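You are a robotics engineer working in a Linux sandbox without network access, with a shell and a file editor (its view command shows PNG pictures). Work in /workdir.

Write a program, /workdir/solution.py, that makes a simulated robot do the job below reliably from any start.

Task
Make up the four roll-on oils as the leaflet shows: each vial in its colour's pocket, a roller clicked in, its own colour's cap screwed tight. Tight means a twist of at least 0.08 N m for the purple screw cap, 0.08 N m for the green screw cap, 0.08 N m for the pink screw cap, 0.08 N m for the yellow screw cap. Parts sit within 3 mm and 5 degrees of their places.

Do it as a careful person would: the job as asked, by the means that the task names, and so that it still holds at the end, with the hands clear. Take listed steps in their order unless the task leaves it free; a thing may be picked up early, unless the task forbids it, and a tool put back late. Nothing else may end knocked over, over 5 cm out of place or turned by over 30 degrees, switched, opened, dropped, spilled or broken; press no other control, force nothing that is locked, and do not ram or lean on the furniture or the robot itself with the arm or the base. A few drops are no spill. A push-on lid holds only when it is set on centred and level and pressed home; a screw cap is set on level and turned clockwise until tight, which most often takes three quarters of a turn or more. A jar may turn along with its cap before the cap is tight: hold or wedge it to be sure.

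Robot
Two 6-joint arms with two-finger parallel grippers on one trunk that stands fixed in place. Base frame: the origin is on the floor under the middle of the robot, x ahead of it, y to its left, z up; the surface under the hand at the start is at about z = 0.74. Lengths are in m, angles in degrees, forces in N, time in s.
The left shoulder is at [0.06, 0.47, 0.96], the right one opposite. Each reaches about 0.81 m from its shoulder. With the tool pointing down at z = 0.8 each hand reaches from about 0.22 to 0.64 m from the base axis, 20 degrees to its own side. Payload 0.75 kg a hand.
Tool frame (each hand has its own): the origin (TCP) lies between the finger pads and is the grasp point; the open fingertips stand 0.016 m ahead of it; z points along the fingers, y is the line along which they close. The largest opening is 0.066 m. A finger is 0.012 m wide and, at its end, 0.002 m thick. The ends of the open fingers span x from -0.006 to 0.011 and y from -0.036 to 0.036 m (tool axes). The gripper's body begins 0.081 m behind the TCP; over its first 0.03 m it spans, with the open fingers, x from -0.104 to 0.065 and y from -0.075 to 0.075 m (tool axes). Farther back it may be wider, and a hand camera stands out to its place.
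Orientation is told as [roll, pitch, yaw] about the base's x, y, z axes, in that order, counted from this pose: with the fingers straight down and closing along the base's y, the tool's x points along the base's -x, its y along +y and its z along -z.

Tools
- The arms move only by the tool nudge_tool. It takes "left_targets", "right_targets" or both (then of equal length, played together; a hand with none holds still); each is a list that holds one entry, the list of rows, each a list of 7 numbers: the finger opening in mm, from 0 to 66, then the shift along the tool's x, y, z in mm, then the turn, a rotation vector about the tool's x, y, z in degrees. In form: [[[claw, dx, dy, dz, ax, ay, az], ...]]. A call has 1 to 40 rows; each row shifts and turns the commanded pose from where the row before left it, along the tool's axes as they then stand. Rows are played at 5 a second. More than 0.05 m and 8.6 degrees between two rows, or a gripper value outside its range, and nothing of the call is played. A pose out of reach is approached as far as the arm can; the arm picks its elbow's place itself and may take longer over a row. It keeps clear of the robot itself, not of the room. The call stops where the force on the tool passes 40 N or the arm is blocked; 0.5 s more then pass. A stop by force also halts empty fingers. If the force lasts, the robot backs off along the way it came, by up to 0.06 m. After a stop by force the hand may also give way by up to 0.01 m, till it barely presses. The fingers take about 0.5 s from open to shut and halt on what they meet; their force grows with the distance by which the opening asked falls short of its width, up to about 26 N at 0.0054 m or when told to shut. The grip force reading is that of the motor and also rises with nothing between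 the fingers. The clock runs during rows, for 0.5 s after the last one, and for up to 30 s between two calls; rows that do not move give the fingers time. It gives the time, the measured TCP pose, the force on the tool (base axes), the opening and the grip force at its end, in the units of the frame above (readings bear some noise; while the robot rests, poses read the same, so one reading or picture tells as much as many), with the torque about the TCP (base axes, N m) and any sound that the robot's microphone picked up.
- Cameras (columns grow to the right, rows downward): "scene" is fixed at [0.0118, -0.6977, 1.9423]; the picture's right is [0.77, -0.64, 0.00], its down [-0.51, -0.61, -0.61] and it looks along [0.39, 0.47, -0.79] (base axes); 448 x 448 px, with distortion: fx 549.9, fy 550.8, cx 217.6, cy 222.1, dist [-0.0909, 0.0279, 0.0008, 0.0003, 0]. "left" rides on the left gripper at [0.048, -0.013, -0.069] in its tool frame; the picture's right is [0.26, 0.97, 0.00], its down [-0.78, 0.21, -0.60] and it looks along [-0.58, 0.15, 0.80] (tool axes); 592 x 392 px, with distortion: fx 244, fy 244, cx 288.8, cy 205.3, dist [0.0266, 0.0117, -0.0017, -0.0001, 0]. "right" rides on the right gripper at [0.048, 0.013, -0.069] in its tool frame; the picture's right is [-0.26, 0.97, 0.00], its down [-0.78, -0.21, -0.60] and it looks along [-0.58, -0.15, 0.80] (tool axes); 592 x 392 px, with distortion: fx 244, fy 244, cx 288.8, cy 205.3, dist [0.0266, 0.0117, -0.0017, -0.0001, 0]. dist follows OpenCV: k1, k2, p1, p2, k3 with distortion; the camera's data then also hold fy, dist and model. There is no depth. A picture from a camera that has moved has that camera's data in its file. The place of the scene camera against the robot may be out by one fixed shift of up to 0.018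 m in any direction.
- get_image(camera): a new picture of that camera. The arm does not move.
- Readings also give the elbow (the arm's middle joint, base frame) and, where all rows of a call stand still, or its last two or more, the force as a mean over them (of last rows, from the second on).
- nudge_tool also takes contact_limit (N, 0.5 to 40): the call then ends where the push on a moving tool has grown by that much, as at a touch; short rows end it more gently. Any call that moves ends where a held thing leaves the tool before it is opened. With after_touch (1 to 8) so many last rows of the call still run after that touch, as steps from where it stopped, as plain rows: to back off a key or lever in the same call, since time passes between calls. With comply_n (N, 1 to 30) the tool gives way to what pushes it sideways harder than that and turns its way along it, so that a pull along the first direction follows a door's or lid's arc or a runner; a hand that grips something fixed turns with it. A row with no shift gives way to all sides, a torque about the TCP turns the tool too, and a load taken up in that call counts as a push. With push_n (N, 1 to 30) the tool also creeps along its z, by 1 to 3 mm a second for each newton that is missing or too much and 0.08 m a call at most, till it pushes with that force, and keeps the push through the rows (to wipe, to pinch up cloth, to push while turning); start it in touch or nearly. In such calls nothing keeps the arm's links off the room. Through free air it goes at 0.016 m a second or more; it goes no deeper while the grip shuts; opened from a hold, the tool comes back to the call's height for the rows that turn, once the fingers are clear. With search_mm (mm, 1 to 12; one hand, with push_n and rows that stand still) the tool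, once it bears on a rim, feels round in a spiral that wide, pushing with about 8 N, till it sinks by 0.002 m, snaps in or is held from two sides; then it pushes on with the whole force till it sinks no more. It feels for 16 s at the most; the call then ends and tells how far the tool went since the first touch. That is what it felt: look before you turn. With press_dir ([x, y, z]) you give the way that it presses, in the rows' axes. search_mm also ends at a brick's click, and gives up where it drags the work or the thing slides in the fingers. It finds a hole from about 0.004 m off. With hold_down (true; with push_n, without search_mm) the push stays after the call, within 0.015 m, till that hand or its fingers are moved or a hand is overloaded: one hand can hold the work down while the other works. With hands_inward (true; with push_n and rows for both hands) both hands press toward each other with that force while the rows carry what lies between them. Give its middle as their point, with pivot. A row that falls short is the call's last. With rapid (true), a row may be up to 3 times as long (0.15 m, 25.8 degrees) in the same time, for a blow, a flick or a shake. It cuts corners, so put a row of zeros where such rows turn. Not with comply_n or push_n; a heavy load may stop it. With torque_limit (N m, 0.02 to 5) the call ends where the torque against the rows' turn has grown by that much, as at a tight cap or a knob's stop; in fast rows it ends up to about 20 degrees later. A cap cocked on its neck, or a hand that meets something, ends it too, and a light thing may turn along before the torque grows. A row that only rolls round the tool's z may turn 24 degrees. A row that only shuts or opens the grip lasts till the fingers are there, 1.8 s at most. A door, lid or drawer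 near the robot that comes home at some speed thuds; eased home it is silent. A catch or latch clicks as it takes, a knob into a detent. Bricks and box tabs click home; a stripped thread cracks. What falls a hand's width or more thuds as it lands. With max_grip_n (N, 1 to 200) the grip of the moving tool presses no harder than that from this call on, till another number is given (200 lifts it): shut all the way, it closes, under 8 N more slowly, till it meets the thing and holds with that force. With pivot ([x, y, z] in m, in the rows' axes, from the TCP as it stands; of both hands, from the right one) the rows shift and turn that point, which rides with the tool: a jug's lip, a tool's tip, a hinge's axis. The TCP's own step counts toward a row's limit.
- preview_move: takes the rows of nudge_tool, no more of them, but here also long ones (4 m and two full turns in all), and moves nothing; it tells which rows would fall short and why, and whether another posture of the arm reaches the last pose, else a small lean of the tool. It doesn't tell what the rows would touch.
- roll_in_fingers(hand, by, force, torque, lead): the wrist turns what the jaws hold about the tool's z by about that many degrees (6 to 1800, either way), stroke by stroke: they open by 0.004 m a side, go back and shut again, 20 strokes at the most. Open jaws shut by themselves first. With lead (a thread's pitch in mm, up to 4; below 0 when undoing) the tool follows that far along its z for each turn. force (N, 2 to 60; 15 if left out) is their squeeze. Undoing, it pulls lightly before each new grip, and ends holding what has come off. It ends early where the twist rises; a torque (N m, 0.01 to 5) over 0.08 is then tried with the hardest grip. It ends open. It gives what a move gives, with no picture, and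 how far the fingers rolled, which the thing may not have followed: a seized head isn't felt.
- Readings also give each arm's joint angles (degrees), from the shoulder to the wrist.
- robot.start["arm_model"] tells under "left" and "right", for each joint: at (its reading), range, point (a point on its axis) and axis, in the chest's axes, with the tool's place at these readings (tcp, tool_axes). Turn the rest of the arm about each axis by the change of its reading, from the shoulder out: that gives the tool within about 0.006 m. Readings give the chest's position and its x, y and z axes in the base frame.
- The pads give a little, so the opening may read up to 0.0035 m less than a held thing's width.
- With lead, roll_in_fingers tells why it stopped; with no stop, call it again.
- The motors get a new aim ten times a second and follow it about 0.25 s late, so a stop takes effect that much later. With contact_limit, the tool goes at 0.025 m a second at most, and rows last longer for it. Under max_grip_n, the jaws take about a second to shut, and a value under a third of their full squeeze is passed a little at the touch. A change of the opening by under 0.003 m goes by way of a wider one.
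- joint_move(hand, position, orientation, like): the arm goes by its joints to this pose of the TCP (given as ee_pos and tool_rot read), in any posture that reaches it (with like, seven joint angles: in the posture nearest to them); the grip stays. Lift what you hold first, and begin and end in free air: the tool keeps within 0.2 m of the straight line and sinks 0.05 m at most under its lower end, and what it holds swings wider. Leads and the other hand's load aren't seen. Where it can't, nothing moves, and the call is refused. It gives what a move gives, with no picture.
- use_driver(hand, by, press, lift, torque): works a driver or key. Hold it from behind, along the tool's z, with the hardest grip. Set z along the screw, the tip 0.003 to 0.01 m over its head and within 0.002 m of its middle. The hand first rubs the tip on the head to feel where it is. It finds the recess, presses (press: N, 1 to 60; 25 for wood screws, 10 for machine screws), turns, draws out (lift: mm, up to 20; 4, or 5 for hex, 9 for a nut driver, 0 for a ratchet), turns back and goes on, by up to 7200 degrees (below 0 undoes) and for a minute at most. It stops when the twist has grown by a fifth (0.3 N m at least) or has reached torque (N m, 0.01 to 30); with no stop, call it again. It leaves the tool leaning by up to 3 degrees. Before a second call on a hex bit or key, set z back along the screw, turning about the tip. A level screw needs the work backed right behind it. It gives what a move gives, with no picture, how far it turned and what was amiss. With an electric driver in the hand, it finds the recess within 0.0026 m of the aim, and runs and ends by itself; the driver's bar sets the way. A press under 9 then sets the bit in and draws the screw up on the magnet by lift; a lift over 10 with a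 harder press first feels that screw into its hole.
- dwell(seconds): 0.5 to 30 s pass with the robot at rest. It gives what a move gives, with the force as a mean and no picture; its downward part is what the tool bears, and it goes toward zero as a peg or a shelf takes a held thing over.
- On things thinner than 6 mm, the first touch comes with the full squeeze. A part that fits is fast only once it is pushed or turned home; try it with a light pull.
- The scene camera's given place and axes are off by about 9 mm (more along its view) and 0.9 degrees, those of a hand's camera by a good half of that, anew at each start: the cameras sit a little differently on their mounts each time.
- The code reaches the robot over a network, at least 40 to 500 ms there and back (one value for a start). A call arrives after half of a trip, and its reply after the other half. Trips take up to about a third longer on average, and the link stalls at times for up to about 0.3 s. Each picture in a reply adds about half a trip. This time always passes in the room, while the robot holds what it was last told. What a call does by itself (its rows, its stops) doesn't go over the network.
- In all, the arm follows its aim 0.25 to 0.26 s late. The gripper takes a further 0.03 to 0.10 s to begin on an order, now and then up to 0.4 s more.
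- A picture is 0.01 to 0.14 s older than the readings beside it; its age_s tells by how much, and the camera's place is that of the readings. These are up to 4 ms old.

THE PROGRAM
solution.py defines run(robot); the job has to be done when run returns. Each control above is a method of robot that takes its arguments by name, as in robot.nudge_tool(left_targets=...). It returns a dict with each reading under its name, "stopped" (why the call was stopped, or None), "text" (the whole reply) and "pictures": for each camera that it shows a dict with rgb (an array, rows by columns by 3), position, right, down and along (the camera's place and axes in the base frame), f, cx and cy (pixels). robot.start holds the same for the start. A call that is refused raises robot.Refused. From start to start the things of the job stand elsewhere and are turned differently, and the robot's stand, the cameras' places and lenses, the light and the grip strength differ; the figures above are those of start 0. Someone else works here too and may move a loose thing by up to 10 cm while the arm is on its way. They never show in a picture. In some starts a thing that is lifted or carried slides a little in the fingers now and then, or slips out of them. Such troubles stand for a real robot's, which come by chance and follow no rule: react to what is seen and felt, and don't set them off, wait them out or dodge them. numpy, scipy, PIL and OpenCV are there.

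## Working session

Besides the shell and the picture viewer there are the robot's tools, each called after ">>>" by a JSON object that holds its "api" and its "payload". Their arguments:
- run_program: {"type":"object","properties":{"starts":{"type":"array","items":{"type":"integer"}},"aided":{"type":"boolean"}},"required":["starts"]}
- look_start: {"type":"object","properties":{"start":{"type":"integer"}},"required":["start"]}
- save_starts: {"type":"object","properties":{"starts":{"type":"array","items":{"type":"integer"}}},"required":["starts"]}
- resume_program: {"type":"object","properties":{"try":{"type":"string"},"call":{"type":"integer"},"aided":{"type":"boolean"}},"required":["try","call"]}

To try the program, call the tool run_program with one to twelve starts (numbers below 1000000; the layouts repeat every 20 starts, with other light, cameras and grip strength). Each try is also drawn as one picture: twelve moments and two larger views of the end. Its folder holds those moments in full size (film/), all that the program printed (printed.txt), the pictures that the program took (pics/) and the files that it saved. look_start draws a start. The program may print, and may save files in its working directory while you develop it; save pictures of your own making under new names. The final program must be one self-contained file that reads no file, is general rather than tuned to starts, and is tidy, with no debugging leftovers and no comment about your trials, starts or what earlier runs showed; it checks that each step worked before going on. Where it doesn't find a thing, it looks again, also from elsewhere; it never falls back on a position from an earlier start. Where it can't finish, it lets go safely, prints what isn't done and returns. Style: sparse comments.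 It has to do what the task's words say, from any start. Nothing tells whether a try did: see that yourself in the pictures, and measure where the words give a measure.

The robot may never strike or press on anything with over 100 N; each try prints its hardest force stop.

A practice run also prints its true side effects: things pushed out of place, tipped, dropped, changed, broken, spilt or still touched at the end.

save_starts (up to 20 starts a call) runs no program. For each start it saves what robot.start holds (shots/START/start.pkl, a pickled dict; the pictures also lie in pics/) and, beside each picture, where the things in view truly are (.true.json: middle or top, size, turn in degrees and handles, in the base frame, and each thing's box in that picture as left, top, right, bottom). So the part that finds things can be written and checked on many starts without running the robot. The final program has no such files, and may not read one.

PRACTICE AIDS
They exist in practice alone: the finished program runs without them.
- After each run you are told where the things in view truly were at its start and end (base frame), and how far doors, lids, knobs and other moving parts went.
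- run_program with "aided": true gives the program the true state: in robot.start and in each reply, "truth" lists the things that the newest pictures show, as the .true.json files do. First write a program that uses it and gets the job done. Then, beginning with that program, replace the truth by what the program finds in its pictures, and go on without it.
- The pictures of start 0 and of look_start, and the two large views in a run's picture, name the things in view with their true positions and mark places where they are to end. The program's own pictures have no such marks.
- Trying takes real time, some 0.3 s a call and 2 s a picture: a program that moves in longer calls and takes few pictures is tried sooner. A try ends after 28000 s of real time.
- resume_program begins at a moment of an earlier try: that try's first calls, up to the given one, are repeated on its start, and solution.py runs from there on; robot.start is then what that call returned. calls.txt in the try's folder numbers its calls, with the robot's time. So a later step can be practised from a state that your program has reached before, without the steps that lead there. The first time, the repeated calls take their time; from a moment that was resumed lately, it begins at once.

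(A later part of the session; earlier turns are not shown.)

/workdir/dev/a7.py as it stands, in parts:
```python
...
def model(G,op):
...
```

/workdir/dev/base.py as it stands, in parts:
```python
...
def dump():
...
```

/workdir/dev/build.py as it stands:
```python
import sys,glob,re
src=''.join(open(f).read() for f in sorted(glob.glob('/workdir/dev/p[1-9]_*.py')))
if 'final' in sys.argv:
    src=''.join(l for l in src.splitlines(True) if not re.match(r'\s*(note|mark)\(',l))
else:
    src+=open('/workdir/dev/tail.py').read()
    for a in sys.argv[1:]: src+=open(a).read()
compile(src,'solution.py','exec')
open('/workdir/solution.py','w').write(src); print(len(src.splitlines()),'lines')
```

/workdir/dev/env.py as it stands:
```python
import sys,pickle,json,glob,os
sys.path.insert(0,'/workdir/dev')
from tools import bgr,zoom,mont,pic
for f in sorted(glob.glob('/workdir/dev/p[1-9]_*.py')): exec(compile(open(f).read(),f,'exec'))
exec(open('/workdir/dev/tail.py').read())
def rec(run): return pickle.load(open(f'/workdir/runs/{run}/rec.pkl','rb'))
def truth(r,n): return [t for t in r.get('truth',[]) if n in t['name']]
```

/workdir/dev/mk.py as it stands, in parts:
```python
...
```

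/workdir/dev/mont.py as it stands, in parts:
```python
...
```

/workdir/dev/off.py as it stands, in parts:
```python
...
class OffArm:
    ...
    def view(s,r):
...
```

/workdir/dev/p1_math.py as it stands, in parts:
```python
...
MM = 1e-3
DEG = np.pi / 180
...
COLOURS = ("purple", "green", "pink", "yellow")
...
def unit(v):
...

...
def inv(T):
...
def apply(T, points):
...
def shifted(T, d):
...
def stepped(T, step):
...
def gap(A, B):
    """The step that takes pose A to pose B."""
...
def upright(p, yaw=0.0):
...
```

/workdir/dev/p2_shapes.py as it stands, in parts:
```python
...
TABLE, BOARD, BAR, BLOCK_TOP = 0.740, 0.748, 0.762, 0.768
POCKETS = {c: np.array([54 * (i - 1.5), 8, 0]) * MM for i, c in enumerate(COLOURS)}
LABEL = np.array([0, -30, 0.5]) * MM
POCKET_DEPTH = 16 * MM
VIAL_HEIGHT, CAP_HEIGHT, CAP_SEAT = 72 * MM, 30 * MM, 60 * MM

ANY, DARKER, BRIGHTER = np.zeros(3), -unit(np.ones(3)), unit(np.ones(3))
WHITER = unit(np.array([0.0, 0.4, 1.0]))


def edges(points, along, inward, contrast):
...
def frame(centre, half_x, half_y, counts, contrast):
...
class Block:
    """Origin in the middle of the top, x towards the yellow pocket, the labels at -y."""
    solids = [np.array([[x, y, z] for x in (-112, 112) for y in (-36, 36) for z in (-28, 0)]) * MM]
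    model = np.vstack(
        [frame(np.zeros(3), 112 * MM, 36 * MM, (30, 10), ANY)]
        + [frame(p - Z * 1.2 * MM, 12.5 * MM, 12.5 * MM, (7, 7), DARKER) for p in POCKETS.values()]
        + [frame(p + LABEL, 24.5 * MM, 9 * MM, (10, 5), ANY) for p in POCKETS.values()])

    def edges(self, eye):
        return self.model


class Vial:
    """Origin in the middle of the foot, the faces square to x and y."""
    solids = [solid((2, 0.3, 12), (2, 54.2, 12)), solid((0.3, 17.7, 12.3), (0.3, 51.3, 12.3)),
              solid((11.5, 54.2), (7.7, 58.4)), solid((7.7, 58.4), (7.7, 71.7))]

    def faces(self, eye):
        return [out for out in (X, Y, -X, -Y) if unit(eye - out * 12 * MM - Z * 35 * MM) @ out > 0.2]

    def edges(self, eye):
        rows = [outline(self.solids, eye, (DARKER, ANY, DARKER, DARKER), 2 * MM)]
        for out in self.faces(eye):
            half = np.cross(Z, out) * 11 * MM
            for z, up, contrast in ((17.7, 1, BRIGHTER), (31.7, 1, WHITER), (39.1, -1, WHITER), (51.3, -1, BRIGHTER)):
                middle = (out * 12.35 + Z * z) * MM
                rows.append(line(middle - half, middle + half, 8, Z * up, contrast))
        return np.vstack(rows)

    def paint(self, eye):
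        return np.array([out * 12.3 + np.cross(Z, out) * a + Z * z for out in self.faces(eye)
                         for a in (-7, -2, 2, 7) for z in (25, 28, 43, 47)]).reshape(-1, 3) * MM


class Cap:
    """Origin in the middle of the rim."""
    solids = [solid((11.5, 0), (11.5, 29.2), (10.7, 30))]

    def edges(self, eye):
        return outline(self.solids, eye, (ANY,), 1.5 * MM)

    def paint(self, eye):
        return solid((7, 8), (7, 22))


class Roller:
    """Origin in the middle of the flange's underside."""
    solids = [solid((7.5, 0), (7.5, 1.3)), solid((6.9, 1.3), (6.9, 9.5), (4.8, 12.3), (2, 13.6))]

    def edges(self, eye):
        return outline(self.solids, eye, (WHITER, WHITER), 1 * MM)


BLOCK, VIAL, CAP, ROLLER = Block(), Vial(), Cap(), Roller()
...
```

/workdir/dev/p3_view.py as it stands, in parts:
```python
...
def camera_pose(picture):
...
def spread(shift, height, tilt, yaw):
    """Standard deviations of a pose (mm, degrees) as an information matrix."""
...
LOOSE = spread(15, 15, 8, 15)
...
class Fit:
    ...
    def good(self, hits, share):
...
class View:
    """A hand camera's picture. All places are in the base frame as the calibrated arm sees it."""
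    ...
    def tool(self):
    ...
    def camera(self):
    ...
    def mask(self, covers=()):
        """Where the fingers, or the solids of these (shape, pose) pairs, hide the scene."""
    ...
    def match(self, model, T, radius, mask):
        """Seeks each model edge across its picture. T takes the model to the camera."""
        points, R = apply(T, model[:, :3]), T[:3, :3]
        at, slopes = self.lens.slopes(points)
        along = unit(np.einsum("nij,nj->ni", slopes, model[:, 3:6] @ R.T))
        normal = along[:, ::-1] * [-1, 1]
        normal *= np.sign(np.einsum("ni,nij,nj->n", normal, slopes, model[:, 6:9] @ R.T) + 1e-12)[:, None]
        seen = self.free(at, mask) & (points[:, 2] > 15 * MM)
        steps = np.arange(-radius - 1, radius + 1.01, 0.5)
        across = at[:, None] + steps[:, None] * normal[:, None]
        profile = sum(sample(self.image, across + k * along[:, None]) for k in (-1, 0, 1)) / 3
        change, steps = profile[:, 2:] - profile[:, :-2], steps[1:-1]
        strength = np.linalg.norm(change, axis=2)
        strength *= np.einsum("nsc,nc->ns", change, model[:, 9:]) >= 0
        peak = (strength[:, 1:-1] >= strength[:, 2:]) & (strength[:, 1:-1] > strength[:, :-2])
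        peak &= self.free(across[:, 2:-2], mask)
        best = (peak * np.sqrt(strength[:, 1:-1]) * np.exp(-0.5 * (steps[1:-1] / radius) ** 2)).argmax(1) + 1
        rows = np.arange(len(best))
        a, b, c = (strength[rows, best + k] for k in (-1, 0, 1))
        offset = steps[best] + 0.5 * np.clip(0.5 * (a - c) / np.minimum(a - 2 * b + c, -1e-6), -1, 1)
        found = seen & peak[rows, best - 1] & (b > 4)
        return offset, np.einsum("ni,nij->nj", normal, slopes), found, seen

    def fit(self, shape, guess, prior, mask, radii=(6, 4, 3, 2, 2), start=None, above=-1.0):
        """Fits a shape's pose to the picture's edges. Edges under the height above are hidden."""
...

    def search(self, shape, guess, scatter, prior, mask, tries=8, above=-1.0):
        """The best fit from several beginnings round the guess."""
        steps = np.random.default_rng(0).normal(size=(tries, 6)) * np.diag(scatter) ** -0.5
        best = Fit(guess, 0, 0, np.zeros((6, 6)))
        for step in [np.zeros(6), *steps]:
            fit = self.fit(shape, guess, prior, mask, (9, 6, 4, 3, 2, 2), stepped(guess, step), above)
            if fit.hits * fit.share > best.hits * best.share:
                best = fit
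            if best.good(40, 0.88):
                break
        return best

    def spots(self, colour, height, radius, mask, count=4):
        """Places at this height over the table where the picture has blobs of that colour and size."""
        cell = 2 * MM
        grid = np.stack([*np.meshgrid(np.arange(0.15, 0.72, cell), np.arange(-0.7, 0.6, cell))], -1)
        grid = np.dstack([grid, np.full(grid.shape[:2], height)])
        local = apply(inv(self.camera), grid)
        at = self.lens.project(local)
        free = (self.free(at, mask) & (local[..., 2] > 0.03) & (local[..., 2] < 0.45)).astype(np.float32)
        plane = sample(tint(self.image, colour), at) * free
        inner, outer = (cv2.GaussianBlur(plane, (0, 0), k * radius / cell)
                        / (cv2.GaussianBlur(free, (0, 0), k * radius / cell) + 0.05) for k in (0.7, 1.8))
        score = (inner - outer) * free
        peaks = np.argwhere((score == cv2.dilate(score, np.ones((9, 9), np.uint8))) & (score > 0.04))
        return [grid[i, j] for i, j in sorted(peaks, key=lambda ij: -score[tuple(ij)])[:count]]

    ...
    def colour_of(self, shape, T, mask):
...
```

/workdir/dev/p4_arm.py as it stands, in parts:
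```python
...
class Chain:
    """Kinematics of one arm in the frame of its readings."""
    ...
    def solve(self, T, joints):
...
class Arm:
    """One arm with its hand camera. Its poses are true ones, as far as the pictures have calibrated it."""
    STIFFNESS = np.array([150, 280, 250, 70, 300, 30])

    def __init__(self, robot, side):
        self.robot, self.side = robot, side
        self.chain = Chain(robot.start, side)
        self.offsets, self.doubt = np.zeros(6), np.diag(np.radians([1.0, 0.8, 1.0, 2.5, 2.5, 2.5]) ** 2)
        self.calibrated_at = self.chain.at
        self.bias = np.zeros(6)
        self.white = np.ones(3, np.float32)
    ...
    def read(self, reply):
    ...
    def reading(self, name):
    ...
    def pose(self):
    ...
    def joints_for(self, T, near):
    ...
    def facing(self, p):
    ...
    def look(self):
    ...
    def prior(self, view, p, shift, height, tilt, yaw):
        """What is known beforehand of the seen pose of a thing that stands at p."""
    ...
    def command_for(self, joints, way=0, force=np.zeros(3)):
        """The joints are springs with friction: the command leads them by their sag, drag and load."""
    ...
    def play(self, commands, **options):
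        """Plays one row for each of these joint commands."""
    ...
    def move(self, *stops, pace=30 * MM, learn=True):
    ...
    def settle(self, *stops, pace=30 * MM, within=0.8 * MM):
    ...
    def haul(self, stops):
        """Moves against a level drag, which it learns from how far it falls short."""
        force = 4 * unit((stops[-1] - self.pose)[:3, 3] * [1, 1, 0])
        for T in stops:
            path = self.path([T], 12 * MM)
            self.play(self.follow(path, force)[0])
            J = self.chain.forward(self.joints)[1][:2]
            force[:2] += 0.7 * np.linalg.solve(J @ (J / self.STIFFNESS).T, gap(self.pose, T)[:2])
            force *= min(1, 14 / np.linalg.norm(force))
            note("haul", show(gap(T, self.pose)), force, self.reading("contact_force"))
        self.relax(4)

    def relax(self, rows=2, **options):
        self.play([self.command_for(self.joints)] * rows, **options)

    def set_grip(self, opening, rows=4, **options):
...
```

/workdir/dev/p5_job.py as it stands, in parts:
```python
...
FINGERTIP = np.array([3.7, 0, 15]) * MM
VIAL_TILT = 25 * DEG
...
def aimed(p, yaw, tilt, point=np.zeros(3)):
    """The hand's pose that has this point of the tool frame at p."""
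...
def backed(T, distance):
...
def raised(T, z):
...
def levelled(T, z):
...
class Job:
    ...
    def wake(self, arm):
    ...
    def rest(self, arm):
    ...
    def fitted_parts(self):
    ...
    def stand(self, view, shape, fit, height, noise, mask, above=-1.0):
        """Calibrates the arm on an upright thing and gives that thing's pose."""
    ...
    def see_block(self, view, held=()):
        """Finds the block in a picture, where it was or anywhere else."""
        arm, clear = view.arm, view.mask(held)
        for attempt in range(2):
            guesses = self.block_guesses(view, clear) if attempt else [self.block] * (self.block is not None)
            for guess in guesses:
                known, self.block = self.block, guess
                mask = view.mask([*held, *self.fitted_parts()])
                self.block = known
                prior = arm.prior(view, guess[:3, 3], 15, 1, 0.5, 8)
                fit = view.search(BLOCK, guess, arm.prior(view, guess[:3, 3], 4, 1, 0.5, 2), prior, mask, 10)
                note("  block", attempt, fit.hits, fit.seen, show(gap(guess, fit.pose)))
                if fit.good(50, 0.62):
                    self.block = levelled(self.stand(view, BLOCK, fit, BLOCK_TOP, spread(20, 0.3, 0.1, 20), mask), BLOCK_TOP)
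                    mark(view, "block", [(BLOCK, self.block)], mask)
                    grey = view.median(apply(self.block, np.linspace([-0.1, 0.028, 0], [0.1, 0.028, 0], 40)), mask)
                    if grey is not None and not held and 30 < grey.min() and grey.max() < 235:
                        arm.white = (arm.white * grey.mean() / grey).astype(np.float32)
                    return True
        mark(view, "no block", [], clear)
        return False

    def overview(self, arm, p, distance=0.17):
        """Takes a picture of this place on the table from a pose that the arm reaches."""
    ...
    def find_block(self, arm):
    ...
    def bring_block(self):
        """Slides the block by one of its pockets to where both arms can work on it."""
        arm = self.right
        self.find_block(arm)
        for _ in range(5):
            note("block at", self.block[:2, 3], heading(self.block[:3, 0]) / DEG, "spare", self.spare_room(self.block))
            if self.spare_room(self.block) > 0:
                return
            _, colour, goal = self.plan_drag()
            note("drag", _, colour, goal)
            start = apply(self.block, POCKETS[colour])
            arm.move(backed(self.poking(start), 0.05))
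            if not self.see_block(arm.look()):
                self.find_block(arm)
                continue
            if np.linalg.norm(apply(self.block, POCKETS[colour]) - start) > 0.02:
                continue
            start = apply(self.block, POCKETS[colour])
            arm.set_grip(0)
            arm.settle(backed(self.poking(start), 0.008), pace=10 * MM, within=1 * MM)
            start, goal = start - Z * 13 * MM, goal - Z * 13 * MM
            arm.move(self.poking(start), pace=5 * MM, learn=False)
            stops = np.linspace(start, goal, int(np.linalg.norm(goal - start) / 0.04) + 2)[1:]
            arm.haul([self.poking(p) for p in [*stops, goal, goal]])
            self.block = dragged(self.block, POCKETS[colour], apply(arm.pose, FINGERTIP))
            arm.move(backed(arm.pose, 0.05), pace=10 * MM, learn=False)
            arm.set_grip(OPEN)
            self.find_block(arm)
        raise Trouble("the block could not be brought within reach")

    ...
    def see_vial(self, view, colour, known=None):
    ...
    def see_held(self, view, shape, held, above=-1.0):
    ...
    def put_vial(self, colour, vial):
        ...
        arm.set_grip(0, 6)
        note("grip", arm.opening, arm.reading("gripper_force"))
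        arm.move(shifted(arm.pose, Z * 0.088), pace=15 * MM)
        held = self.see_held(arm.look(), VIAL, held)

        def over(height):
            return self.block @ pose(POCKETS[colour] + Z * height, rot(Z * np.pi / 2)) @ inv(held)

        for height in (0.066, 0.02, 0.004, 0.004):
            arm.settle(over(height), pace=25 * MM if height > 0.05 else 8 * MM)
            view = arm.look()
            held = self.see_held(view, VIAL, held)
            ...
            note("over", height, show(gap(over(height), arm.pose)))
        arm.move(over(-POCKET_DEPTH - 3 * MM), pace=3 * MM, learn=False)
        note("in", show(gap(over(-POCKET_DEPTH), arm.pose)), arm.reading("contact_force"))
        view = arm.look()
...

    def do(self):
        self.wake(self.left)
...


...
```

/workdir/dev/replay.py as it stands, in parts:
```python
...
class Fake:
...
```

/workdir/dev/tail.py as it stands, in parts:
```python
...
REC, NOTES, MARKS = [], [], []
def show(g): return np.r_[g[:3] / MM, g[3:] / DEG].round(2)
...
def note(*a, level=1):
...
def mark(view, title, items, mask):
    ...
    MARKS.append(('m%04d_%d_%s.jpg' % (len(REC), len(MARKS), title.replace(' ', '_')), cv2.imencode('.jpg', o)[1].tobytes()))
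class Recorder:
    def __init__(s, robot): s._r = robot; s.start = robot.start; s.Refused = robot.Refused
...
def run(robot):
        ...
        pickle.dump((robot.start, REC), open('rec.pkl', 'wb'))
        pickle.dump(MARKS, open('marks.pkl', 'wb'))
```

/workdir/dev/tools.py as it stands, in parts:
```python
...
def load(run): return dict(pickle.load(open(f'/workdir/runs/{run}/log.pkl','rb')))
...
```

```bash
cd /workdir; grep -v '^\.' runs/014_start13/notes.txt | cut -c1-200 | head -75
```

```text
    5 down 758.5 [-0.8  0.1  0.2]
    6 down 756.8 [-4.1 -1.8  3.7]
    7 down 756.8 [-6.3 -4.4  4.4]
    8 [0, 0, -5] [ 2.75  2.71 12.07] [ 0.6   0.3   0.2   0.33 -0.24  0.  ] [ 0.06  1.78  0.47 -0.14  0.49  0.16] [-0.14  6.49  4.34 -0.06  0.83 -0.01]
    9 [0, 0, -10] [ 4.11  4.05 13.95] [ 0.6   0.3   0.2   0.33 -0.24  0.  ] [ 0.06  2.26  0.73 -0.15  0.49  0.16] [-0.24  7.6   5.36 -0.08  1.05  0.01]
   10 [0, 0, -15] [ 2.45  2.85 16.85] [ 0.6   0.3   0.1   0.18 -0.37 -0.  ] [-0.02  2.73  1.    0.11  0.5  -0.1 ] [-0.26  8.69  5.37 -0.15  0.79 -0.03]
   11 [0, 0, -20] [ 4.61  3.91 19.23] [ 0.6   0.3   0.1   0.18 -0.37 -0.  ] [-0.02  3.21  1.26  0.11  0.5  -0.1 ] [-0.02 10.19  6.74 -0.04  1.17 -0.  ]
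   12 [5, 0, -20] [ 2.34  5.26 19.91] [ 0.7   0.3   0.1   0.12 -0.29 -0.  ] [-0.59  2.99  1.04 -0.29  0.19 -0.1 ] [-1.2  10.26  6.47 -0.44  0.91  0.01]
   13 [0, 5, -20] [ 4.35 -0.7  20.57] [ 0.6   0.3   0.2   0.19 -0.23 -0.  ] [0.71 3.04 1.08 0.46 0.21 0.02] [ 1.6  10.16  5.79  0.46  0.51 -0.04]
   14 [-5, 0, -20] [11.45  5.25 23.46] [ 0.5   0.2   0.2   0.12 -0.29  0.2 ] [0.55 3.35 1.67 0.5  0.5  0.1 ] [ 1.48 13.38 10.08  0.59  2.35  0.07]
   15 [0, -5, -20] [ 6.15 10.54 22.94] [ 0.7   0.2   0.1   0.19 -0.23  0.2 ] [-0.65  3.29  1.66 -0.51  0.46  0.24] [-1.99 12.96  9.64 -0.66  2.16  0.03]
   16 [0, 0, -20] [ 6.81  6.56 22.37] [ 0.6   0.2   0.1   0.33 -0.24  0.2 ] [ 0.07  3.22  1.24 -0.16  0.51  0.37] [-0.34 12.26  8.7  -0.12  1.75  0.02]
   17 [0, 0, -10] [4.17 3.62 9.01] [ 0.4   0.3   0.2   0.27 -0.17  0.2 ] [ 0.05  2.23  0.79 -0.15  0.35  0.34] [-0.07  5.5   4.4  -0.04  1.26  0.02]
   18 [0, 0, 0] [3.46 3.08 5.51] [ 0.4   0.3   0.2   0.21 -0.09  0.  ] [ 0.05  1.22  0.37 -0.13  0.2   0.13] [-0.08  3.48  3.04 -0.01  0.88  0.01]
   24 down 759.2 [ 0.1 -0.6  0.1]
   25 down 757.2 [-1.  -3.4  3.6]
   26 down 757.1 [-1.9 -3.1  8.7]
   27 [0, 0, -5] [ 1.71  1.79 15.36] [ 0.1  -0.1   0.    0.08 -0.07 -0.  ] [ 0.02  1.68  0.58 -0.    0.15  0.02] [ 0.1   7.31  4.18 -0.01  0.22 -0.04]
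   28 [0, 0, -10] [ 1.3   1.55 14.22] [ 0.   -0.1   0.1   0.08 -0.07 -0.  ] [ 0.01  2.18  0.82 -0.01  0.15  0.01] [-0.    6.95  4.    0.02  0.39 -0.01]
   29 [0, 0, -15] [ 3.22  3.55 21.64] [ 0.1  -0.1  -0.    0.02 -0.28  0.1 ] [-0.07  2.68  1.    0.26  0.3  -0.14] [ 0.05 10.73  6.57  0.02  0.74  0.01]
   30 [0, 0, -20] [ 5.34  6.83 23.92] [-0.   -0.2  -0.    0.02 -0.28  0.1 ] [-0.07  3.17  1.21  0.26  0.32 -0.14] [-0.18 12.58  8.64 -0.04  1.53 -0.01]
   31 [5, 0, -20] [ 0.22  5.56 21.93] [ 0.1  -0.2   0.    0.15 -0.13 -0.  ] [-0.64  3.02  0.94 -0.48  0.19  0.03] [-1.62 10.8   6.48 -0.58  0.68  0.03]
   32 [0, 5, -20] [ 5.21  1.14 22.74] [ 0.   -0.2   0.1   0.02 -0.28  0.  ] [ 0.5   3.02  0.87  0.66  0.17 -0.24] [ 1.47 11.12  6.6   0.55  0.63  0.01]
   33 [-5, 0, -20] [11.02  7.05 23.34] [ 0.   -0.3   0.1   0.17 -0.41 -0.  ] [ 0.6   3.42  1.29  0.72  0.75 -0.24] [ 1.7  13.14 10.11  0.65  2.37  0.03]
   34 [0, -5, -20] [ 4.78 10.19 21.17] [ 0.1  -0.4   0.1   0.3  -0.26 -0.  ] [-0.53  3.45  1.33 -0.42  0.77  0.05] [-1.46 11.95  9.1  -0.42  2.18  0.07]
   35 [0, 0, -20] [ 3.98  5.18 15.3 ] [-0.   -0.3   0.1   0.3  -0.26 -0.  ] [ 0.02  3.29  0.99 -0.01  0.63  0.03] [-0.15  8.49  6.17 -0.07  1.43 -0.02]
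   36 [0, 0, -10] [2.33 3.82 9.93] [-0.1  -0.2   0.1   0.16 -0.27  0.  ] [-0.04  2.3   0.58  0.13  0.47 -0.12] [-0.32  5.6   4.13 -0.13  1.02 -0.01]
   37 [0, 0, 0] [0.75 0.44 5.27] [-0.8 -0.6 -0.  -0.   0.  -0. ] [-0.03  1.3   0.15 -0.    0.15 -0.03] [ 0.16  2.51  1.43  0.01  0.08 -0.03]
```

```bash
cd /workdir; sed -i 's/STIFFNESS = np.array(\[150, 280, 250, 70, 300, 30\])/STIFFNESS = np.array([160, 205, 340, 65, 180, 30])/' dev/p4_arm.py
python3 - <<'EOF'
s=open('/workdir/dev/p2_shapes.py').read()
s=s.replace("WHITER = unit(np.array([0.0, 0.4, 1.0]))\n","""WHITER = unit(np.array([0.0, 0.4, 1.0]))
TINGES = dict(zip(COLOURS, unit(np.array([[0.4, -0.8, 0.7], [-0.7, 0.8, -0.1], [0.9, -0.4, -0.2], [0.6, 0.3, -0.8]]))))
""")
s=s.replace("[frame(p + LABEL, 24.5 * MM, 9 * MM, (10, 5), ANY) for p in POCKETS.values()]","[frame(p + LABEL, 24.5 * MM, 9 * MM, (10, 5), TINGES[c]) for c, p in POCKETS.items()]")
open('/workdir/dev/p2_shapes.py','w').write(s)
EOF
cat > dev/c4.py <<'EOF'
exec(open('/workdir/dev/replay.py').read())
import time
from tools import load
M=pickle.load(open('my/M.pkl','rb'))
V=[]
class R0:
    def __init__(s,st): s.start=st
for s in (0,3,9,10,13,15,17):
    L=load(f'007_start{s}'); A=Arm(R0(L['start']),'right'); A.mount=M[s,'right']; r=L['Rb']; A.read(r)
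    p=r['pictures']['right']; v=View(A,p,A.chain.solve(camera_pose(p)@inv(A.given_mount),A.joints),A.opening)
    t=truth(L['start'],'block')[0]; V.append((p,v.joints,v.opening,v.tool,A.mount,v.mask(),upright(np.array(t['centre'])+Z*.014,t['yaw']*DEG)))
job=Job(Fake('013_start13')); 
orig=Job.see_block
def sb(self,view,held=()):
    known=self.block; pic_=view.picture; tool=view.tool
    ok=orig(self,view,held)
    V.append((pic_,view.joints,view.opening,view.tool,view.arm.mount,view.mask([*held,*self.fitted_parts()]),self.block)); return ok
st,R=rec('013_start13'); arms={s:Arm(R0(st),s) for s in('left','right')}
for s in arms: arms[s].mount=M[13,s]
arms['left'].offsets=np.radians([0,.2,-.5,1.2,0,3]); arms['right'].offsets=np.radians([0,.1,0,-2.1,-.2,-1.4])
B0=upright([.567,-.083,.768],-87*DEG); B1=upright([.361,-.055,.768],-157*DEG)
for k,(n,kw,r) in enumerate(R):
    if n!='get_image': last=r; continue
    if k+1 in(16,18,40,43,60,66,69,80,101,104):
        s=kw['camera']; A=arms[s]; A.read(last); p=r['pictures'][s]; v=View(A,p,A.chain.solve(camera_pose(p)@inv(A.given_mount),A.joints),A.opening)
        held=[(VIAL,v.tool@inv(aimed(Z*.041,0,VIAL_TILT,np.array([3,0,8])*MM)))] if A.opening<.03 else []
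        V.append((p,v.joints,v.opening,v.tool,A.mount,v.mask(held),B0 if k<25 else B1))
class FA:
    white=np.ones(3,np.float32)
    def true_pose(s,q): return s.T
def mk(e):
    a=FA(); a.T=e[3]; a.mount=e[4]; return View(a,e[0],e[1],e[2])
out=[]
for e in V:
    v=mk(e); best=None; G=e[6]
    for it in range(3):
        f=v.search(BLOCK,G,spread(5,5,2,2),LOOSE,e[5],30)
        if best is None or f.hits>best.hits: best=f; G=f.pose
    print(best.hits,best.seen,show(gap(e[6],best.pose))); out.append((*e[:6],best.pose))
pickle.dump(out,open('my/blocks.pkl','wb'))
EOF
python3 dev/c4.py
```

```text
263 269 [ -2.87 -13.28  -7.33  -0.35   3.25  -1.42]
295 312 [  3.47 -13.7   -7.71  -3.14   0.58  -0.1 ]
215 251 [-2.28 -0.62  0.93  0.02  0.58  0.34]
168 177 [ 4.71  2.93  1.79 -0.98 -2.1   2.02]
265 284 [-1.47  0.03  0.14  2.29  1.59 -3.54]
289 299 [ 4.8   6.13  4.   -1.21 -3.69  2.01]
215 222 [-6.08 -6.5  -3.9   1.63  3.93 -2.4 ]
291 304 [1.18 0.68 0.19 0.32 0.04 1.16]
237 247 [1.71 1.51 0.31 0.14 0.02 1.12]
263 270 [ 6.45 -2.4   0.35 -0.19 -0.11 -2.5 ]
300 309 [-1.42  1.62  0.44 -0.15  0.01 -1.2 ]
176 187 [-1.06  2.68 -0.1   0.24 -0.05 -0.94]
192 193 [-0.52  3.53  0.03  0.17 -0.25 -0.85]
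173 176 [-0.86  3.27 -0.04  0.08 -0.21 -0.85]
249 278 [-0.76  3.19  0.12  0.08 -0.14 -0.89]
125 138 [-0.74  1.99  0.04 -0.26 -0.08 -1.07]
162 171 [-0.8   2.27  0.33 -0.14 -0.11 -0.97]
```

```bash
cd /workdir; cat > dev/c5.py <<'EOF'
exec(open('/workdir/dev/replay.py').read())
import time
from multiprocessing import Pool
V=pickle.load(open('my/blocks.pkl','rb'))
class FA:
    white=np.ones(3,np.float32)
    def true_pose(s,q): return s.T
def mk(e):
    a=FA(); a.T=e[3]; a.mount=e[4]; return View(a,e[0],e[1],e[2])
def trial(a):
    e,radii=V[a[0]],a[1]; v=mk(e); rng=np.random.default_rng(a[0]); ok=0; bad=[]
    for k in range(12):
        G=stepped(e[6],rng.normal(size=6)*np.r_[4*MM,4*MM,4*MM,2*DEG,2*DEG,2*DEG])
        f=v.fit(BLOCK,G,spread(15,10,3,8),e[5],radii); g=show(gap(e[6],f.pose))
        if abs(g[:3]).max()<1.5 and abs(g[3:]).max()<.7: ok+=1
        else: bad.append(f.share)
    return ok,max(bad+[0])
if __name__=='__main__':
  with Pool(8) as P:
    for radii in ((9,6,4,3,2,2),(14,10,7,5,3,2,2),(20,14,10,7,5,3,2,2),(12,12,9,9,6,6,4,3,2,2),(28,20,14,10,7,5,3,2,2)):
        t=time.time(); r=np.array(P.map(trial,[(i,radii) for i in range(len(V))])); print(radii,r[:,0].astype(int),r[:,0].mean()/12,r[:,1].max(),'%.1f'%(time.time()-t))
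EOF
nproc; export OMP_NUM_THREADS=1 OPENBLAS_NUM_THREADS=1; python3 dev/c5.py
python3 - <<'EOF'
s=open('/workdir/dev/p3_view.py').read()
s=s.replace('''        strength = np.linalg.norm(change, axis=2)
        strength *= np.einsum("nsc,nc->ns", change, model[:, 9:]) >= 0
''','''        size, expected = np.linalg.norm(change, axis=2), np.einsum("nsc,nc->ns", change, model[:, 9:])
        strength = size * np.clip(np.where(model[:, 9:].any(1)[:, None], 3 * expected / (size + 1e-6), 1), 0, 1)
''')
open('/workdir/dev/p3_view.py','w').write(s)
EOF
python3 dev/c5.py
```

```text
2
(9, 6, 4, 3, 2, 2) [ 8 10 10  9  9 11 10 10  5 11  9  7  7  5  6  7  7] 0.6911764705882354 0.6174863387978142 3.2
(14, 10, 7, 5, 3, 2, 2) [10 11 12 10  9 11 12 10  6 12  9  9  9  6  9  9  8] 0.7941176470588235 0.46474358974358976 3.9
(20, 14, 10, 7, 5, 3, 2, 2) [11 12 12 10  9 11 12 12  9 12  9 10 11  7  9 10  8] 0.8529411764705882 0.46474358974358976 4.4
(12, 12, 9, 9, 6, 6, 4, 3, 2, 2) [11 11 12 10  9 11 12 11  8 12  9  9  9  6  9  9  8] 0.8137254901960785 0.46794871794871795 5.9
(28, 20, 14, 10, 7, 5, 3, 2, 2) [12 12 12 12  8 12 12 12 10 12  9 10 10  8 10 11  8] 0.8823529411764706 0.44871794871794873 6.5
(9, 6, 4, 3, 2, 2) [11 10 10  9 10 11 10 10  5 11 11  7  7  5  6  7  8] 0.7254901960784313 0.6438848920863309 3.6
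(14, 10, 7, 5, 3, 2, 2) [11 11 12 10 10 11 12 11  7 12 12 10 10  6 10  9  8] 0.8431372549019608 0.43873517786561267 4.0
(20, 14, 10, 7, 5, 3, 2, 2) [12 12 12 11 12 12 12 12 10 12 12 12 12  7 11 11 11] 0.9460784313725491 0.38922155688622756 5.5
(12, 12, 9, 9, 6, 6, 4, 3, 2, 2) [11 11 12 10 12 12 12 11  8 12 12 10 10  6 10  9  9] 0.8676470588235294 0.6256410256410256 6.3
(28, 20, 14, 10, 7, 5, 3, 2, 2) [12 12 12 12 12 12 12 12 11 12 12 12 12  9 11 12 11] 0.9705882352941176 0.427536231884058 6.6
```

```bash
cd /workdir; python3 - <<'EOF'
s=open('dev/p3_view.py').read()
a=s.index('    def search('); b=s.index('    def spots(')
s=s[:a]+'''    def search(self, shape, guess, scatter, prior, mask, tries=6, above=-1.0):
        """The best fit from several beginnings round the guess."""
        distance = np.linalg.norm(guess[:3, 3] - self.camera[:3, 3])
        widest = min(30, max(5, shape.size * self.lens.focal[0] / max(distance, 0.05)))
        radii = [*np.geomspace(widest, 2, int(np.log(widest / 2) / 0.38) + 2).round(), 2]
        steps = np.random.default_rng(0).normal(size=(tries, 6)) * np.diag(scatter) ** -0.5
        best = Fit(guess, 0, 0, np.zeros((6, 6)))
        for step in [np.zeros(6), *steps]:
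            fit = self.fit(shape, guess, prior, mask, radii, stepped(guess, step), above)
            if fit.hits * fit.share > best.hits * best.share:
                best = fit
            if best.good(25, 0.85):
                break
        return best

'''+s[b:]
open('dev/p3_view.py','w').write(s)
s=open('dev/p2_shapes.py').read()
s=s.replace('''the labels at -y."""\n''','''the labels at -y."""\n    size = 22 * MM\n''').replace('''square to x and y."""\n''','''square to x and y."""\n    size = 6 * MM\n''').replace('''of the rim."""\n''','''of the rim."""\n    size = 7 * MM\n''').replace('''underside."""\n''','''underside."""\n    size = 4 * MM\n''')
s=s.replace("72 * MM, 30 * MM, 60 * MM","72 * MM, 30 * MM, 59 * MM")
open('dev/p2_shapes.py','w').write(s)
s=open('dev/p4_arm.py').read()
s=s.replace("force = 4 * unit(","force = 8 * unit(").replace("force *= min(1, 14 /","force *= min(1, 18 /")
s=s.replace('''    def relax(self''','''    def press(self, force, depth=0.0, rows=5):
        """Presses straight down from where the hand is. What gives way is followed for this depth."""
        joints = self.joints_for(shifted(self.pose, -Z * depth), self.joints)
        start = self.chain.solve(self.command, self.joints)
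        end = self.command_for(joints, force=-Z * force)
        self.play([*np.linspace(start, end, rows + 1)[1:], end, end, end])

    def relax(self''')
open('dev/p4_arm.py','w').write(s)
s=open('dev/p5_job.py').read()
s=s.replace("fit.good(50, 0.62)","fit.good(50, 0.75)").replace("prior, mask, 10)","prior, mask, 4)").replace("Z * 13 * MM","Z * 12 * MM").replace("[*stops, goal, goal]","[*stops, goal]")
s=s.replace("for height in (0.066, 0.02, 0.004, 0.004):\n            arm.settle(over(height), pace=25 * MM if height > 0.05 else 8 * MM)","for height in (0.06, 0.02, 0.005):\n            arm.move(over(height), pace=25 * MM if height > 0.05 else 8 * MM)")
s=s.replace("over(-POCKET_DEPTH - 3 * MM)","over(-POCKET_DEPTH)")
a=s.index('    def do(self):')
s=s[:a]+'''    # ------------------------------------------------------------ rollers and caps

    def see_round(self, view, shape, colour, height, known=None):
        arm, mask = view.arm, view.mask(self.fitted_parts())
        middle = shape.solids[-1][:, 2].max() * 0.6
        spots = view.spots(colour, height + middle, shape.solids[0][:, 0].max(), mask, 8)
        found = []
        for p in ([] if known is None else [known[:3, 3]]) + spots:
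            guess = upright(np.r_[p[:2], height])
            fit = view.search(shape, guess, arm.prior(view, p, 2, 1, 0.5, 1), arm.prior(view, p, 10, 2, 0.5, 1), mask, 3)
            note("   round", colour, p * 1000, fit.hits, fit.seen, show(gap(guess, fit.pose)))
            if fit.good(25, 0.75) and (colour == "white" or view.colour_of(shape, fit.pose, mask) == colour):
                found.append(fit)
                if known is not None:
                    break
        mark(view, colour, [(shape, f.pose) for f in found], mask)
        if not found:
            return None
        fit = max(found, key=lambda f: f.pose[1, 3]) if colour == "white" else found[0]
        if shape is CAP:
            return levelled(self.stand(view, CAP, fit, height, spread(20, 1.5, 1, 1), mask), height)
        return levelled(view.fit(shape, levelled(fit.pose, height), spread(10, 0.7, 0.3, 1), mask, (2, 2), fit.pose).pose, height)

    def see_neck(self, view, colour, held):
        self.see_block(view, held)
        seat = self.seat(colour)
        mask = view.mask(held)
        fit = view.fit(VIAL, seat, spread(0.5, 0.3, 0.3, 1), mask, (3, 2, 2), above=BLOCK_TOP + 1 * MM)
        note("  neck", fit.hits, fit.seen, show(gap(seat, fit.pose)))
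        mark(view, "neck", [(VIAL, fit.pose)], mask)
        return apply(fit.pose, Z * VIAL_HEIGHT)

    def put_roller(self, colour):
        arm = self.right
        view = self.overview(arm, np.array([0.58, -0.39, BAR]), 0.14)
        for c in COLOURS:
            self.see_round(view, CAP, c, BOARD)
        roller = self.see_round(view, ROLLER, "white", BAR)

        def grasp():
            return aimed(apply(roller, Z * 3.5 * MM), arm.facing(roller[:3, 3]), 10 * DEG, FINGERTIP)

        arm.grip = 36 * MM
        for back in (0.05, 0.02):
            arm.move(backed(grasp(), back))
            roller = self.see_round(arm.look(), ROLLER, "white", BAR, roller)
        arm.settle(grasp(), pace=5 * MM)
        held = inv(arm.pose) @ upright(roller[:3, 3], arm.facing(roller[:3, 3]))
        mark(arm.look(), "around", [(ROLLER, roller)], None)
        arm.set_grip(0, 6)
        note("grip", arm.opening, arm.reading("gripper_force"))
        arm.move(shifted(arm.pose, Z * 0.02), pace=5 * MM)
        held = self.see_held(arm.look(), ROLLER, held)
        arm.move(raised(arm.pose, 0.885))
        neck = apply(self.seat(colour), Z * VIAL_HEIGHT)

        def over(height):
            return upright(neck + Z * height, arm.facing(neck)) @ inv(held)

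        for height in (0.045, 0.02, 0.013):
            arm.move(over(height), pace=25 * MM if height > 0.04 else 6 * MM)
            view = arm.look()
            held = self.see_held(view, ROLLER, held)
            neck = self.see_neck(view, colour, [(ROLLER, view.tool @ held)])
            note("over", height, show(gap(over(height), arm.pose)))
        arm.move(over(0.002), pace=2 * MM, learn=False)
        note("in", show(gap(over(0), arm.pose)), arm.reading("contact_force"), arm.reply["text"][-200:])
        self.see_held(arm.look(), ROLLER, held)
        for force in (8, 14, 20, 26):
            arm.press(force)
            note("press", force, show(gap(over(0), arm.pose)), arm.reading("mean force"), [k for k in arm.reply if not k.startswith(("left", "right"))], arm.reply.get("sound"), arm.reply["text"][-150:])
            self.see_held(arm.look(), ROLLER, held)
        arm.relax()
        arm.set_grip(30 * MM)
        self.rollers.add(colour)
        arm.move(shifted(arm.pose, Z * 0.025), pace=8 * MM, learn=False)
        view = arm.look()
        neck = self.see_neck(view, colour, [])
        fit = view.search(ROLLER, upright(neck), spread(1, 2, 1, 1), spread(0.5, 5, 2, 1), view.mask())
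        note("roller", fit.hits, fit.seen, show(gap(upright(neck), fit.pose)))
        mark(view, "roller in", [(ROLLER, fit.pose)], None)
        arm.move(raised(arm.pose, 0.89))

    def do(self):
        self.wake(self.left)
        self.wake(self.right)
        self.bring_block()
        self.rest(self.right)
        self.find_block(self.left)
        for colour in ("yellow", "green", "purple", "pink"):
            vial = self.see_vial(self.overview(self.left, np.array([0.575, 0.25, 0.785])), colour)
            self.put_vial(colour, vial)
        self.rest(self.left)
        self.find_block(self.right)
        note("checkpoint", checkpoint(self, "vials"))
        self.put_roller("purple")


def run(robot):
    Job(robot).do()
'''
open('dev/p5_job.py','w').write(s)
s=open('dev/tail.py').read()
s=s.replace("class Recorder:","""STATES = {}
BASE = 0
def checkpoint(job, name):
    import copy
    arm = lambda a: {k: (dict(v.__dict__) if k == 'chain' else {x: y for x, y in v.items() if x != 'pictures'} if k == 'reply' else v) for k, v in a.__dict__.items() if k != 'robot'}
    STATES[name] = copy.deepcopy((BASE + len(REC), {k: v for k, v in job.__dict__.items() if k not in ('robot', 'left', 'right')}, arm(job.left), arm(job.right)))
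    return name, BASE + len(REC)
def restore(robot):
    global BASE
    import base64
    BASE, j, l, r = pickle.loads(base64.b64decode(STATE))
    job = Job.__new__(Job); job.__dict__.update(j); job.robot = robot
    for side, d in (('left', l), ('right', r)):
        a = Arm.__new__(Arm); a.__dict__.update(d); a.robot = robot
        a.chain = Chain.__new__(Chain); a.chain.__dict__.update(d['chain']); setattr(job, side, a)
    return job
class Recorder:""")
s=s.replace("        pickle.dump(MARKS,","        pickle.dump(STATES, open('states.pkl', 'wb'))\n        pickle.dump(MARKS,")
open('dev/tail.py','w').write(s)
s=open('dev/build.py').read()
s=s.replace("    for a in sys.argv[1:]: src+=open(a).read()\n","""    for a in sys.argv[1:]:
        if ':' in a:
            import pickle,base64
            run,name=a.split(':'); st=pickle.load(open(f'/workdir/runs/{run}/states.pkl','rb'))[name]
            src+='\\nSTATE = %r\\n'%base64.b64encode(pickle.dumps(st)); print('resume at call',st[0])
        else: src+=open(a).read()
""")
open('dev/build.py','w').write(s)
EOF
python3 dev/build.py
```

```text
1113 lines
```

>>> {"api": "run_program", "payload": {"starts": [13], "aided": true}}

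```text
start 13: the program ran to its end; ended at 328 s after 175 calls; force stops 0; side effects: none; picture: runs/015_start13/film.png
truly, at the start (base frame, m): slate filling block middle [0.562, -0.074, 0.754], turned -84.0 degrees; lavender oil vial middle [0.607, 0.193, 0.784], turned -99.0 degrees; mint oil vial middle [0.542, 0.294, 0.784], turned -99.0 degrees; rose oil vial middle [0.621, 0.282, 0.784], turned -99.0 degrees; lemon oil vial middle [0.528, 0.205, 0.784], turned -99.0 degrees; roller ball middle [0.606, -0.323, 0.764], turned -97.0 degrees; purple screw cap middle [0.514, -0.413, 0.763], turned -97.0 degrees; roller ball middle [0.599, -0.372, 0.764], turned -97.0 degrees; green screw cap middle [0.527, -0.31, 0.763], turned -97.0 degrees; roller ball middle [0.593, -0.422, 0.764], turned -97.0 degrees; pink screw cap middle [0.507, -0.464, 0.763], turned -97.0 degrees; roller ball middle [0.587, -0.471, 0.764], turned -97.0 degrees; yellow screw cap middle [0.52, -0.361, 0.763], turned -97.0 degrees; roller board middle [0.547, -0.391, 0.751], turned -97.0 degrees
truly, at the end (base frame, m): slate filling block middle [0.358, -0.066, 0.754], turned -154.0 degrees; lavender oil vial middle [0.435, -0.038, 0.788], turned -154.0 degrees; mint oil vial middle [0.386, -0.061, 0.788], turned -154.0 degrees; rose oil vial middle [0.336, -0.085, 0.788], turned -154.0 degrees; lemon oil vial middle [0.288, -0.108, 0.788], turned -155.0 degrees; roller ball middle [0.435, -0.038, 0.828], turned -77.0 degrees; purple screw cap middle [0.514, -0.413, 0.763], turned -97.0 degrees; roller ball middle [0.599, -0.372, 0.764], turned -97.0 degrees; green screw cap middle [0.526, -0.31, 0.763], turned -97.0 degrees; roller ball middle [0.593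, -0.422, 0.764], turned -97.0 degrees; pink screw cap middle [0.507, -0.465, 0.763], turned -97.0 degrees; roller ball middle [0.587, -0.471, 0.764], turned -97.0 degrees; yellow screw cap middle [0.52, -0.361, 0.763], turned -97.0 degrees; oil bottle board middle [0.564, 0.245, 0.744], turned -99.0 degrees; roll-on set leaflet middle [0.776, -0.131, 0.873], turned -86.0 degrees; roller board middle [0.547, -0.391, 0.751], turned -97.0 degrees
```

```bash
cd /workdir; N=runs/015_start13/notes.txt; grep -E 'haul|block at|seated| in |no |checkp' $N | cut -c1-170; sed -n '/checkpoint/,$p' $N | grep -v '^\.' | cut -c1-250
```

```text
   16 block at [ 0.57 -0.09] -86.66 spare -0.1876
   23 haul [-0.8  -0.78  1.28  0.08  0.   -0.1 ] [-6.93  2.1   0.  ] [11.2  0.5  0.3]
   24 haul [ 1.91  0.89  4.4   0.29 -0.7  -0.06] [-8.67  0.98  0.  ] [11.4  0.1  2.2]
   25 haul [ 0.02  5.09  6.7   0.99 -0.43  0.3 ] [-10.24  -1.97   0.  ] [11.2  5.   2.6]
   26 haul [ 4.34  2.2   8.94  0.81 -0.94 -0.15] [-13.7  -4.5   0. ] [12.7  3.2  4.1]
   27 haul [ 1.97  1.97  8.98  0.86 -0.48 -0.19] [-15.4   -6.23   0.  ] [13.4  2.8  8. ]
   28 haul [ 2.91  0.6   8.19  0.68 -0.81 -0.42] [-16.6   -6.95   0.  ] [13.3  2.2  7.6]
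   29 haul [ 2.85  0.23  8.31  0.87 -0.41 -0.46] [-16.63  -6.89   0.  ] [14.8  0.6 10. ]
   30 haul [-0.44  1.46  8.08  0.61 -0.43 -0.3 ] [-16.25  -7.74   0.  ] [12.4  1.2 10.9]
   31 haul [-0.34  1.52  7.95  0.62 -0.2   0.11] [-15.83  -8.57   0.  ] [ 6.  -7.2 19.7]
   36 block at [ 0.36 -0.07] -156.3 spare 0.01264
   56 in [ 0.99 -0.61  0.31 -0.26 -0.28  0.11] [ 0.8 -0.7  0.9]
   60 seated yellow 83 92 [ 1.41 -1.88 -1.17  0.08 -0.45  0.21]
   82 in [ 1.36 -0.38  4.37 -0.14 -0.04  0.5 ] [-0.7  2.6 -1.6]
   86 seated green 102 103 [ 1.57 -1.89 -1.32  0.29 -0.27 -0.02]
  108 in [ 0.67 -0.52  2.45 -0.14 -0.24 -0.03] [-0.3  1.1 -2.2]
  112 seated purple 89 93 [ 1.24 -1.66 -1.    0.16 -0.11 -0.55]
  130 in [ 0.79 -0.5   1.47 -0.36 -0.23  0.25] [ 0.6 -0.7 -1.9]
  134 seated pink 82 92 [ 1.88 -1.84 -1.33  0.37 -0.71  0.63]
  138 checkpoint ('vials', 138)
  161 in [-0.14 -0.25  3.09  0.07 -0.03 -0.18] [-0.4 -0.5  0.3] t_elbow: [0.195, -0.2869, 1.1651]
  138 checkpoint ('vials', 138)
  140    round purple [ 516. -420.  766.] 82 87 [ 0.1   0.34 -1.94 -0.67 -1.01 -0.38]
  140    calibrate right miss [1.68 1.05 1.89] sd [1.18 0.49 0.49] [1.92 1.07 1.14] offsets [ 0.    0.09 -0.06 -2.03 -0.   -1.12]
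  140    round green [ 532. -314.  766.] 80 87 [-1.45 -0.99 -2.44 -0.28  0.59  0.05]
  140    calibrate right miss [ 3.52  1.47 -1.44] sd [1.21 0.44 0.45] [1.73 1.3  1.14] offsets [ 0.   -0.03  0.02 -1.79 -0.26 -1.02]
  140    round pink [ 504. -468.  766.] 58 65 [ 2.76 -1.52 -2.17 -0.21 -0.39 -0.04]
  140    calibrate right miss [2.07 2.03 1.84] sd [1.06 0.4  0.41] [1.8  1.21 1.14] offsets [ 0.   -0.08 -0.   -1.75 -0.03 -0.98]
  140    round yellow [ 522. -366.  766.] 80 87 [ 0.88  0.84 -1.7   0.43 -0.1  -0.04]
  140    calibrate right miss [ 1.34 -0.79  0.35] sd [0.8  0.37 0.39] [2.02 1.13 1.16] offsets [ 0.   -0.11 -0.01 -1.81  0.04 -1.02]
  140    round white [ 584.   -478.    770.16] 65 65 [ 0.37 -0.78  1.22 -0.05  0.   -0.01]
  140    round white [ 592.   -428.    770.16] 59 59 [ 0.73 -1.53  1.04  0.11 -0.06  0.  ]
  140    round white [ 600.   -380.    770.16] 65 65 [ 1.01 -0.09  1.21  0.09 -0.04 -0.  ]
  140    round white [ 608.   -330.    770.16] 64 64 [ 0.8  -0.54  1.67  0.06 -0.07  0.01]
  140    round white [ 678.   -354.    770.16] 33 66 [ 6.9  -0.6   1.43  0.15 -0.07  0.01]
  140    round white [ 516.   -302.    770.16] 17 35 [ 1.05  1.11  0.43  0.11  0.23 -0.01]
  140    round white [ 508.   -348.    770.16] 10 14 [-5.09 -1.82 -0.11  0.05  0.04  0.  ]
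  140    round white [ 544.   -488.    770.16] 14 59 [ 3.07  3.45  0.09  0.03 -0.03 -0.01]
  142    round white [ 609.8  -330.04  762.  ] 59 59 [-3.51  0.41  3.53  0.07 -0.15 -0.01]
  144    round white [ 607.38 -329.46  762.  ] 66 66 [-0.64 -0.3   2.85  0.12 -0.19 -0.03]
  151 grip 0.0138 24.9
  153   held 37 38 [-5.37  0.2   5.91 -1.48  5.25  0.52] 0.0138
  156   held 31 38 [ 1.19  0.75 -2.32 -5.18 -0.19  0.93] 0.0138
  156   block 0 58 61 [-4.16  2.32  2.01  0.31  0.13 -0.14]
  156    calibrate right miss [-2.85 -0.13 -0.58] sd [1.73 0.72 0.68] [1.16 0.89 0.67] offsets [ 0.    0.15 -0.11 -2.07 -0.02 -1.27]
  156   neck 73 95 [ 0.46  0.46 -0.1  -0.01  0.11 -0.1 ]
  156 over 0.045 [ 2.98 -3.45 -0.57  3.22  3.67  0.42]
  158   held 32 39 [ 0.65  0.61 -0.53 -2.93  4.27  0.39] 0.0138
  158   block 0 54 54 [-0.04  0.17  0.34  0.24 -0.14 -0.26]
  158    calibrate right miss [-0.37 -0.31  0.1 ] sd [1.01 0.62 0.51] [0.89 0.67 0.54] offsets [ 0.    0.2  -0.14 -1.92  0.09 -1.83]
  158   neck 90 108 [ 0.66  0.64  0.   -0.09  0.09  0.41]
  158 over 0.02 [ 0.42  1.55 -0.39 -1.2   5.2   0.31]
  160   held 31 41 [ 0.04  0.29 -0.02 -3.02  0.72  2.03] 0.0138
  160   block 0 54 54 [ 0.19  0.05 -0.3   0.09 -0.04  0.02]
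  160    calibrate right miss [ 0.47 -0.2   0.09] sd [0.89 0.63 0.43] [0.77 0.58 0.46] offsets [ 0.    0.17 -0.13 -1.88  0.17 -2.05]
  160   neck 89 106 [ 0.69  0.64  0.08 -0.09  0.1   0.36]
  160 over 0.013 [-0.11  0.52 -0.17  2.    3.05 -0.85]
  161 in [-0.14 -0.25  3.09  0.07 -0.03 -0.18] [-0.4 -0.5  0.3] t_elbow: [0.195, -0.2869, 1.1651]
right joints allow a turn about the tool's z of: [150.0, -190.0]
chest position: [0.0, 0.0002, 0.9598]
chest axes: [[1.0, 0.0, 0.0], [0.0, 1.0, 0.0], [0.0, 0.0, 1.0]]
  162   held 30 39 [ 0.5   0.05 -0.49  0.62  2.21 -0.85] 0.0138
  163 press 8 [-0.45 -0.14  2.18  0.13  0.04 -0.14] [-0.16 -0.43  1.01] ['stopped', 'text', 'time', 'chest position', 'chest axes', 'truth', 'pictures'] None ow a turn about the tool's z of: [150.0, -190.0]
chest position: [0.0, 0.0002, 0.9598]
chest axes: [[1.0, 0.0, 0.0], [0.0, 1.0, 0.0], [0.0, 0.0, 1.0]]
  164   held 31 40 [ 0.65  0.17 -0.76  0.72  2.63 -0.74] 0.0138
  165 press 14 [-2.65 -0.14 -1.85  0.01  0.52 -0.14] [-1.56 -1.34  7.97] ['stopped', 'text', 'time', 'chest position', 'chest axes', 'truth', 'pictures'] None e tool's z of: [150.0, -190.0]
chest position: [-0.0001, 0.0002, 0.9598]
chest axes: [[1.0, 0.0, 0.0001], [0.0, 1.0, -0.0001], [-0.0001, 0.0001, 1.0]]
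  166   held 33 66 [-4.89 -2.36 19.01  5.85 18.26 -6.23] 0.0138
  167 press 20 [-2.66  0.39 -2.54  0.11  0.31 -0.26] [ 1.79  2.47 18.9 ] ['stopped', 'text', 'time', 'chest position', 'chest axes', 'truth', 'pictures'] None bout the tool's z of: [150.0, -190.0]
chest position: [-0.0002, 0.0002, 0.9598]
chest axes: [[1.0, 0.0, 0.0003], [0.0, 1.0, 0.0], [-0.0003, 0.0, 1.0]]
  168   held 34 62 [-4.65 -2.16 18.25  4.59 17.27 -5.84] 0.0138
  169 press 26 [-2.57  0.8  -2.64  0.27  0.18 -0.36] [-0.56 -0.87 24.66] ['stopped', 'text', 'time', 'chest position', 'chest axes', 'truth', 'pictures'] None bout the tool's z of: [150.0, -190.0]
chest position: [-0.0003, 0.0002, 0.9598]
chest axes: [[1.0, 0.0, 0.0003], [0.0, 1.0, 0.0], [-0.0003, 0.0, 1.0]]
  170   held 24 35 [ 3.8   0.04 -5.11  2.31 -6.13  1.29] 0.0137
  174   block 0 52 52 [ 0.2   0.04 -0.15  0.06 -0.07 -0.03]
  174    calibrate right miss [ 0.17 -0.11  0.08] sd [0.7  0.51 0.34] [0.88 0.66 0.54] offsets [ 0.    0.16 -0.13 -1.83  0.2  -2.21]
  174   neck 55 111 [-0.91 -0.38 -0.25  0.21  0.03  0.  ]
  174 roller 52 66 [0.52 0.09 3.28 0.59 0.27 0.09]
```

```bash
cd /workdir; python3 dev/mk.py 015_start13 'm01(44|50|53|60|62|66|70|74)_.*(white|around|held|neck|roller)' 4 1.2 200 60 370 230
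```

```text
10
```

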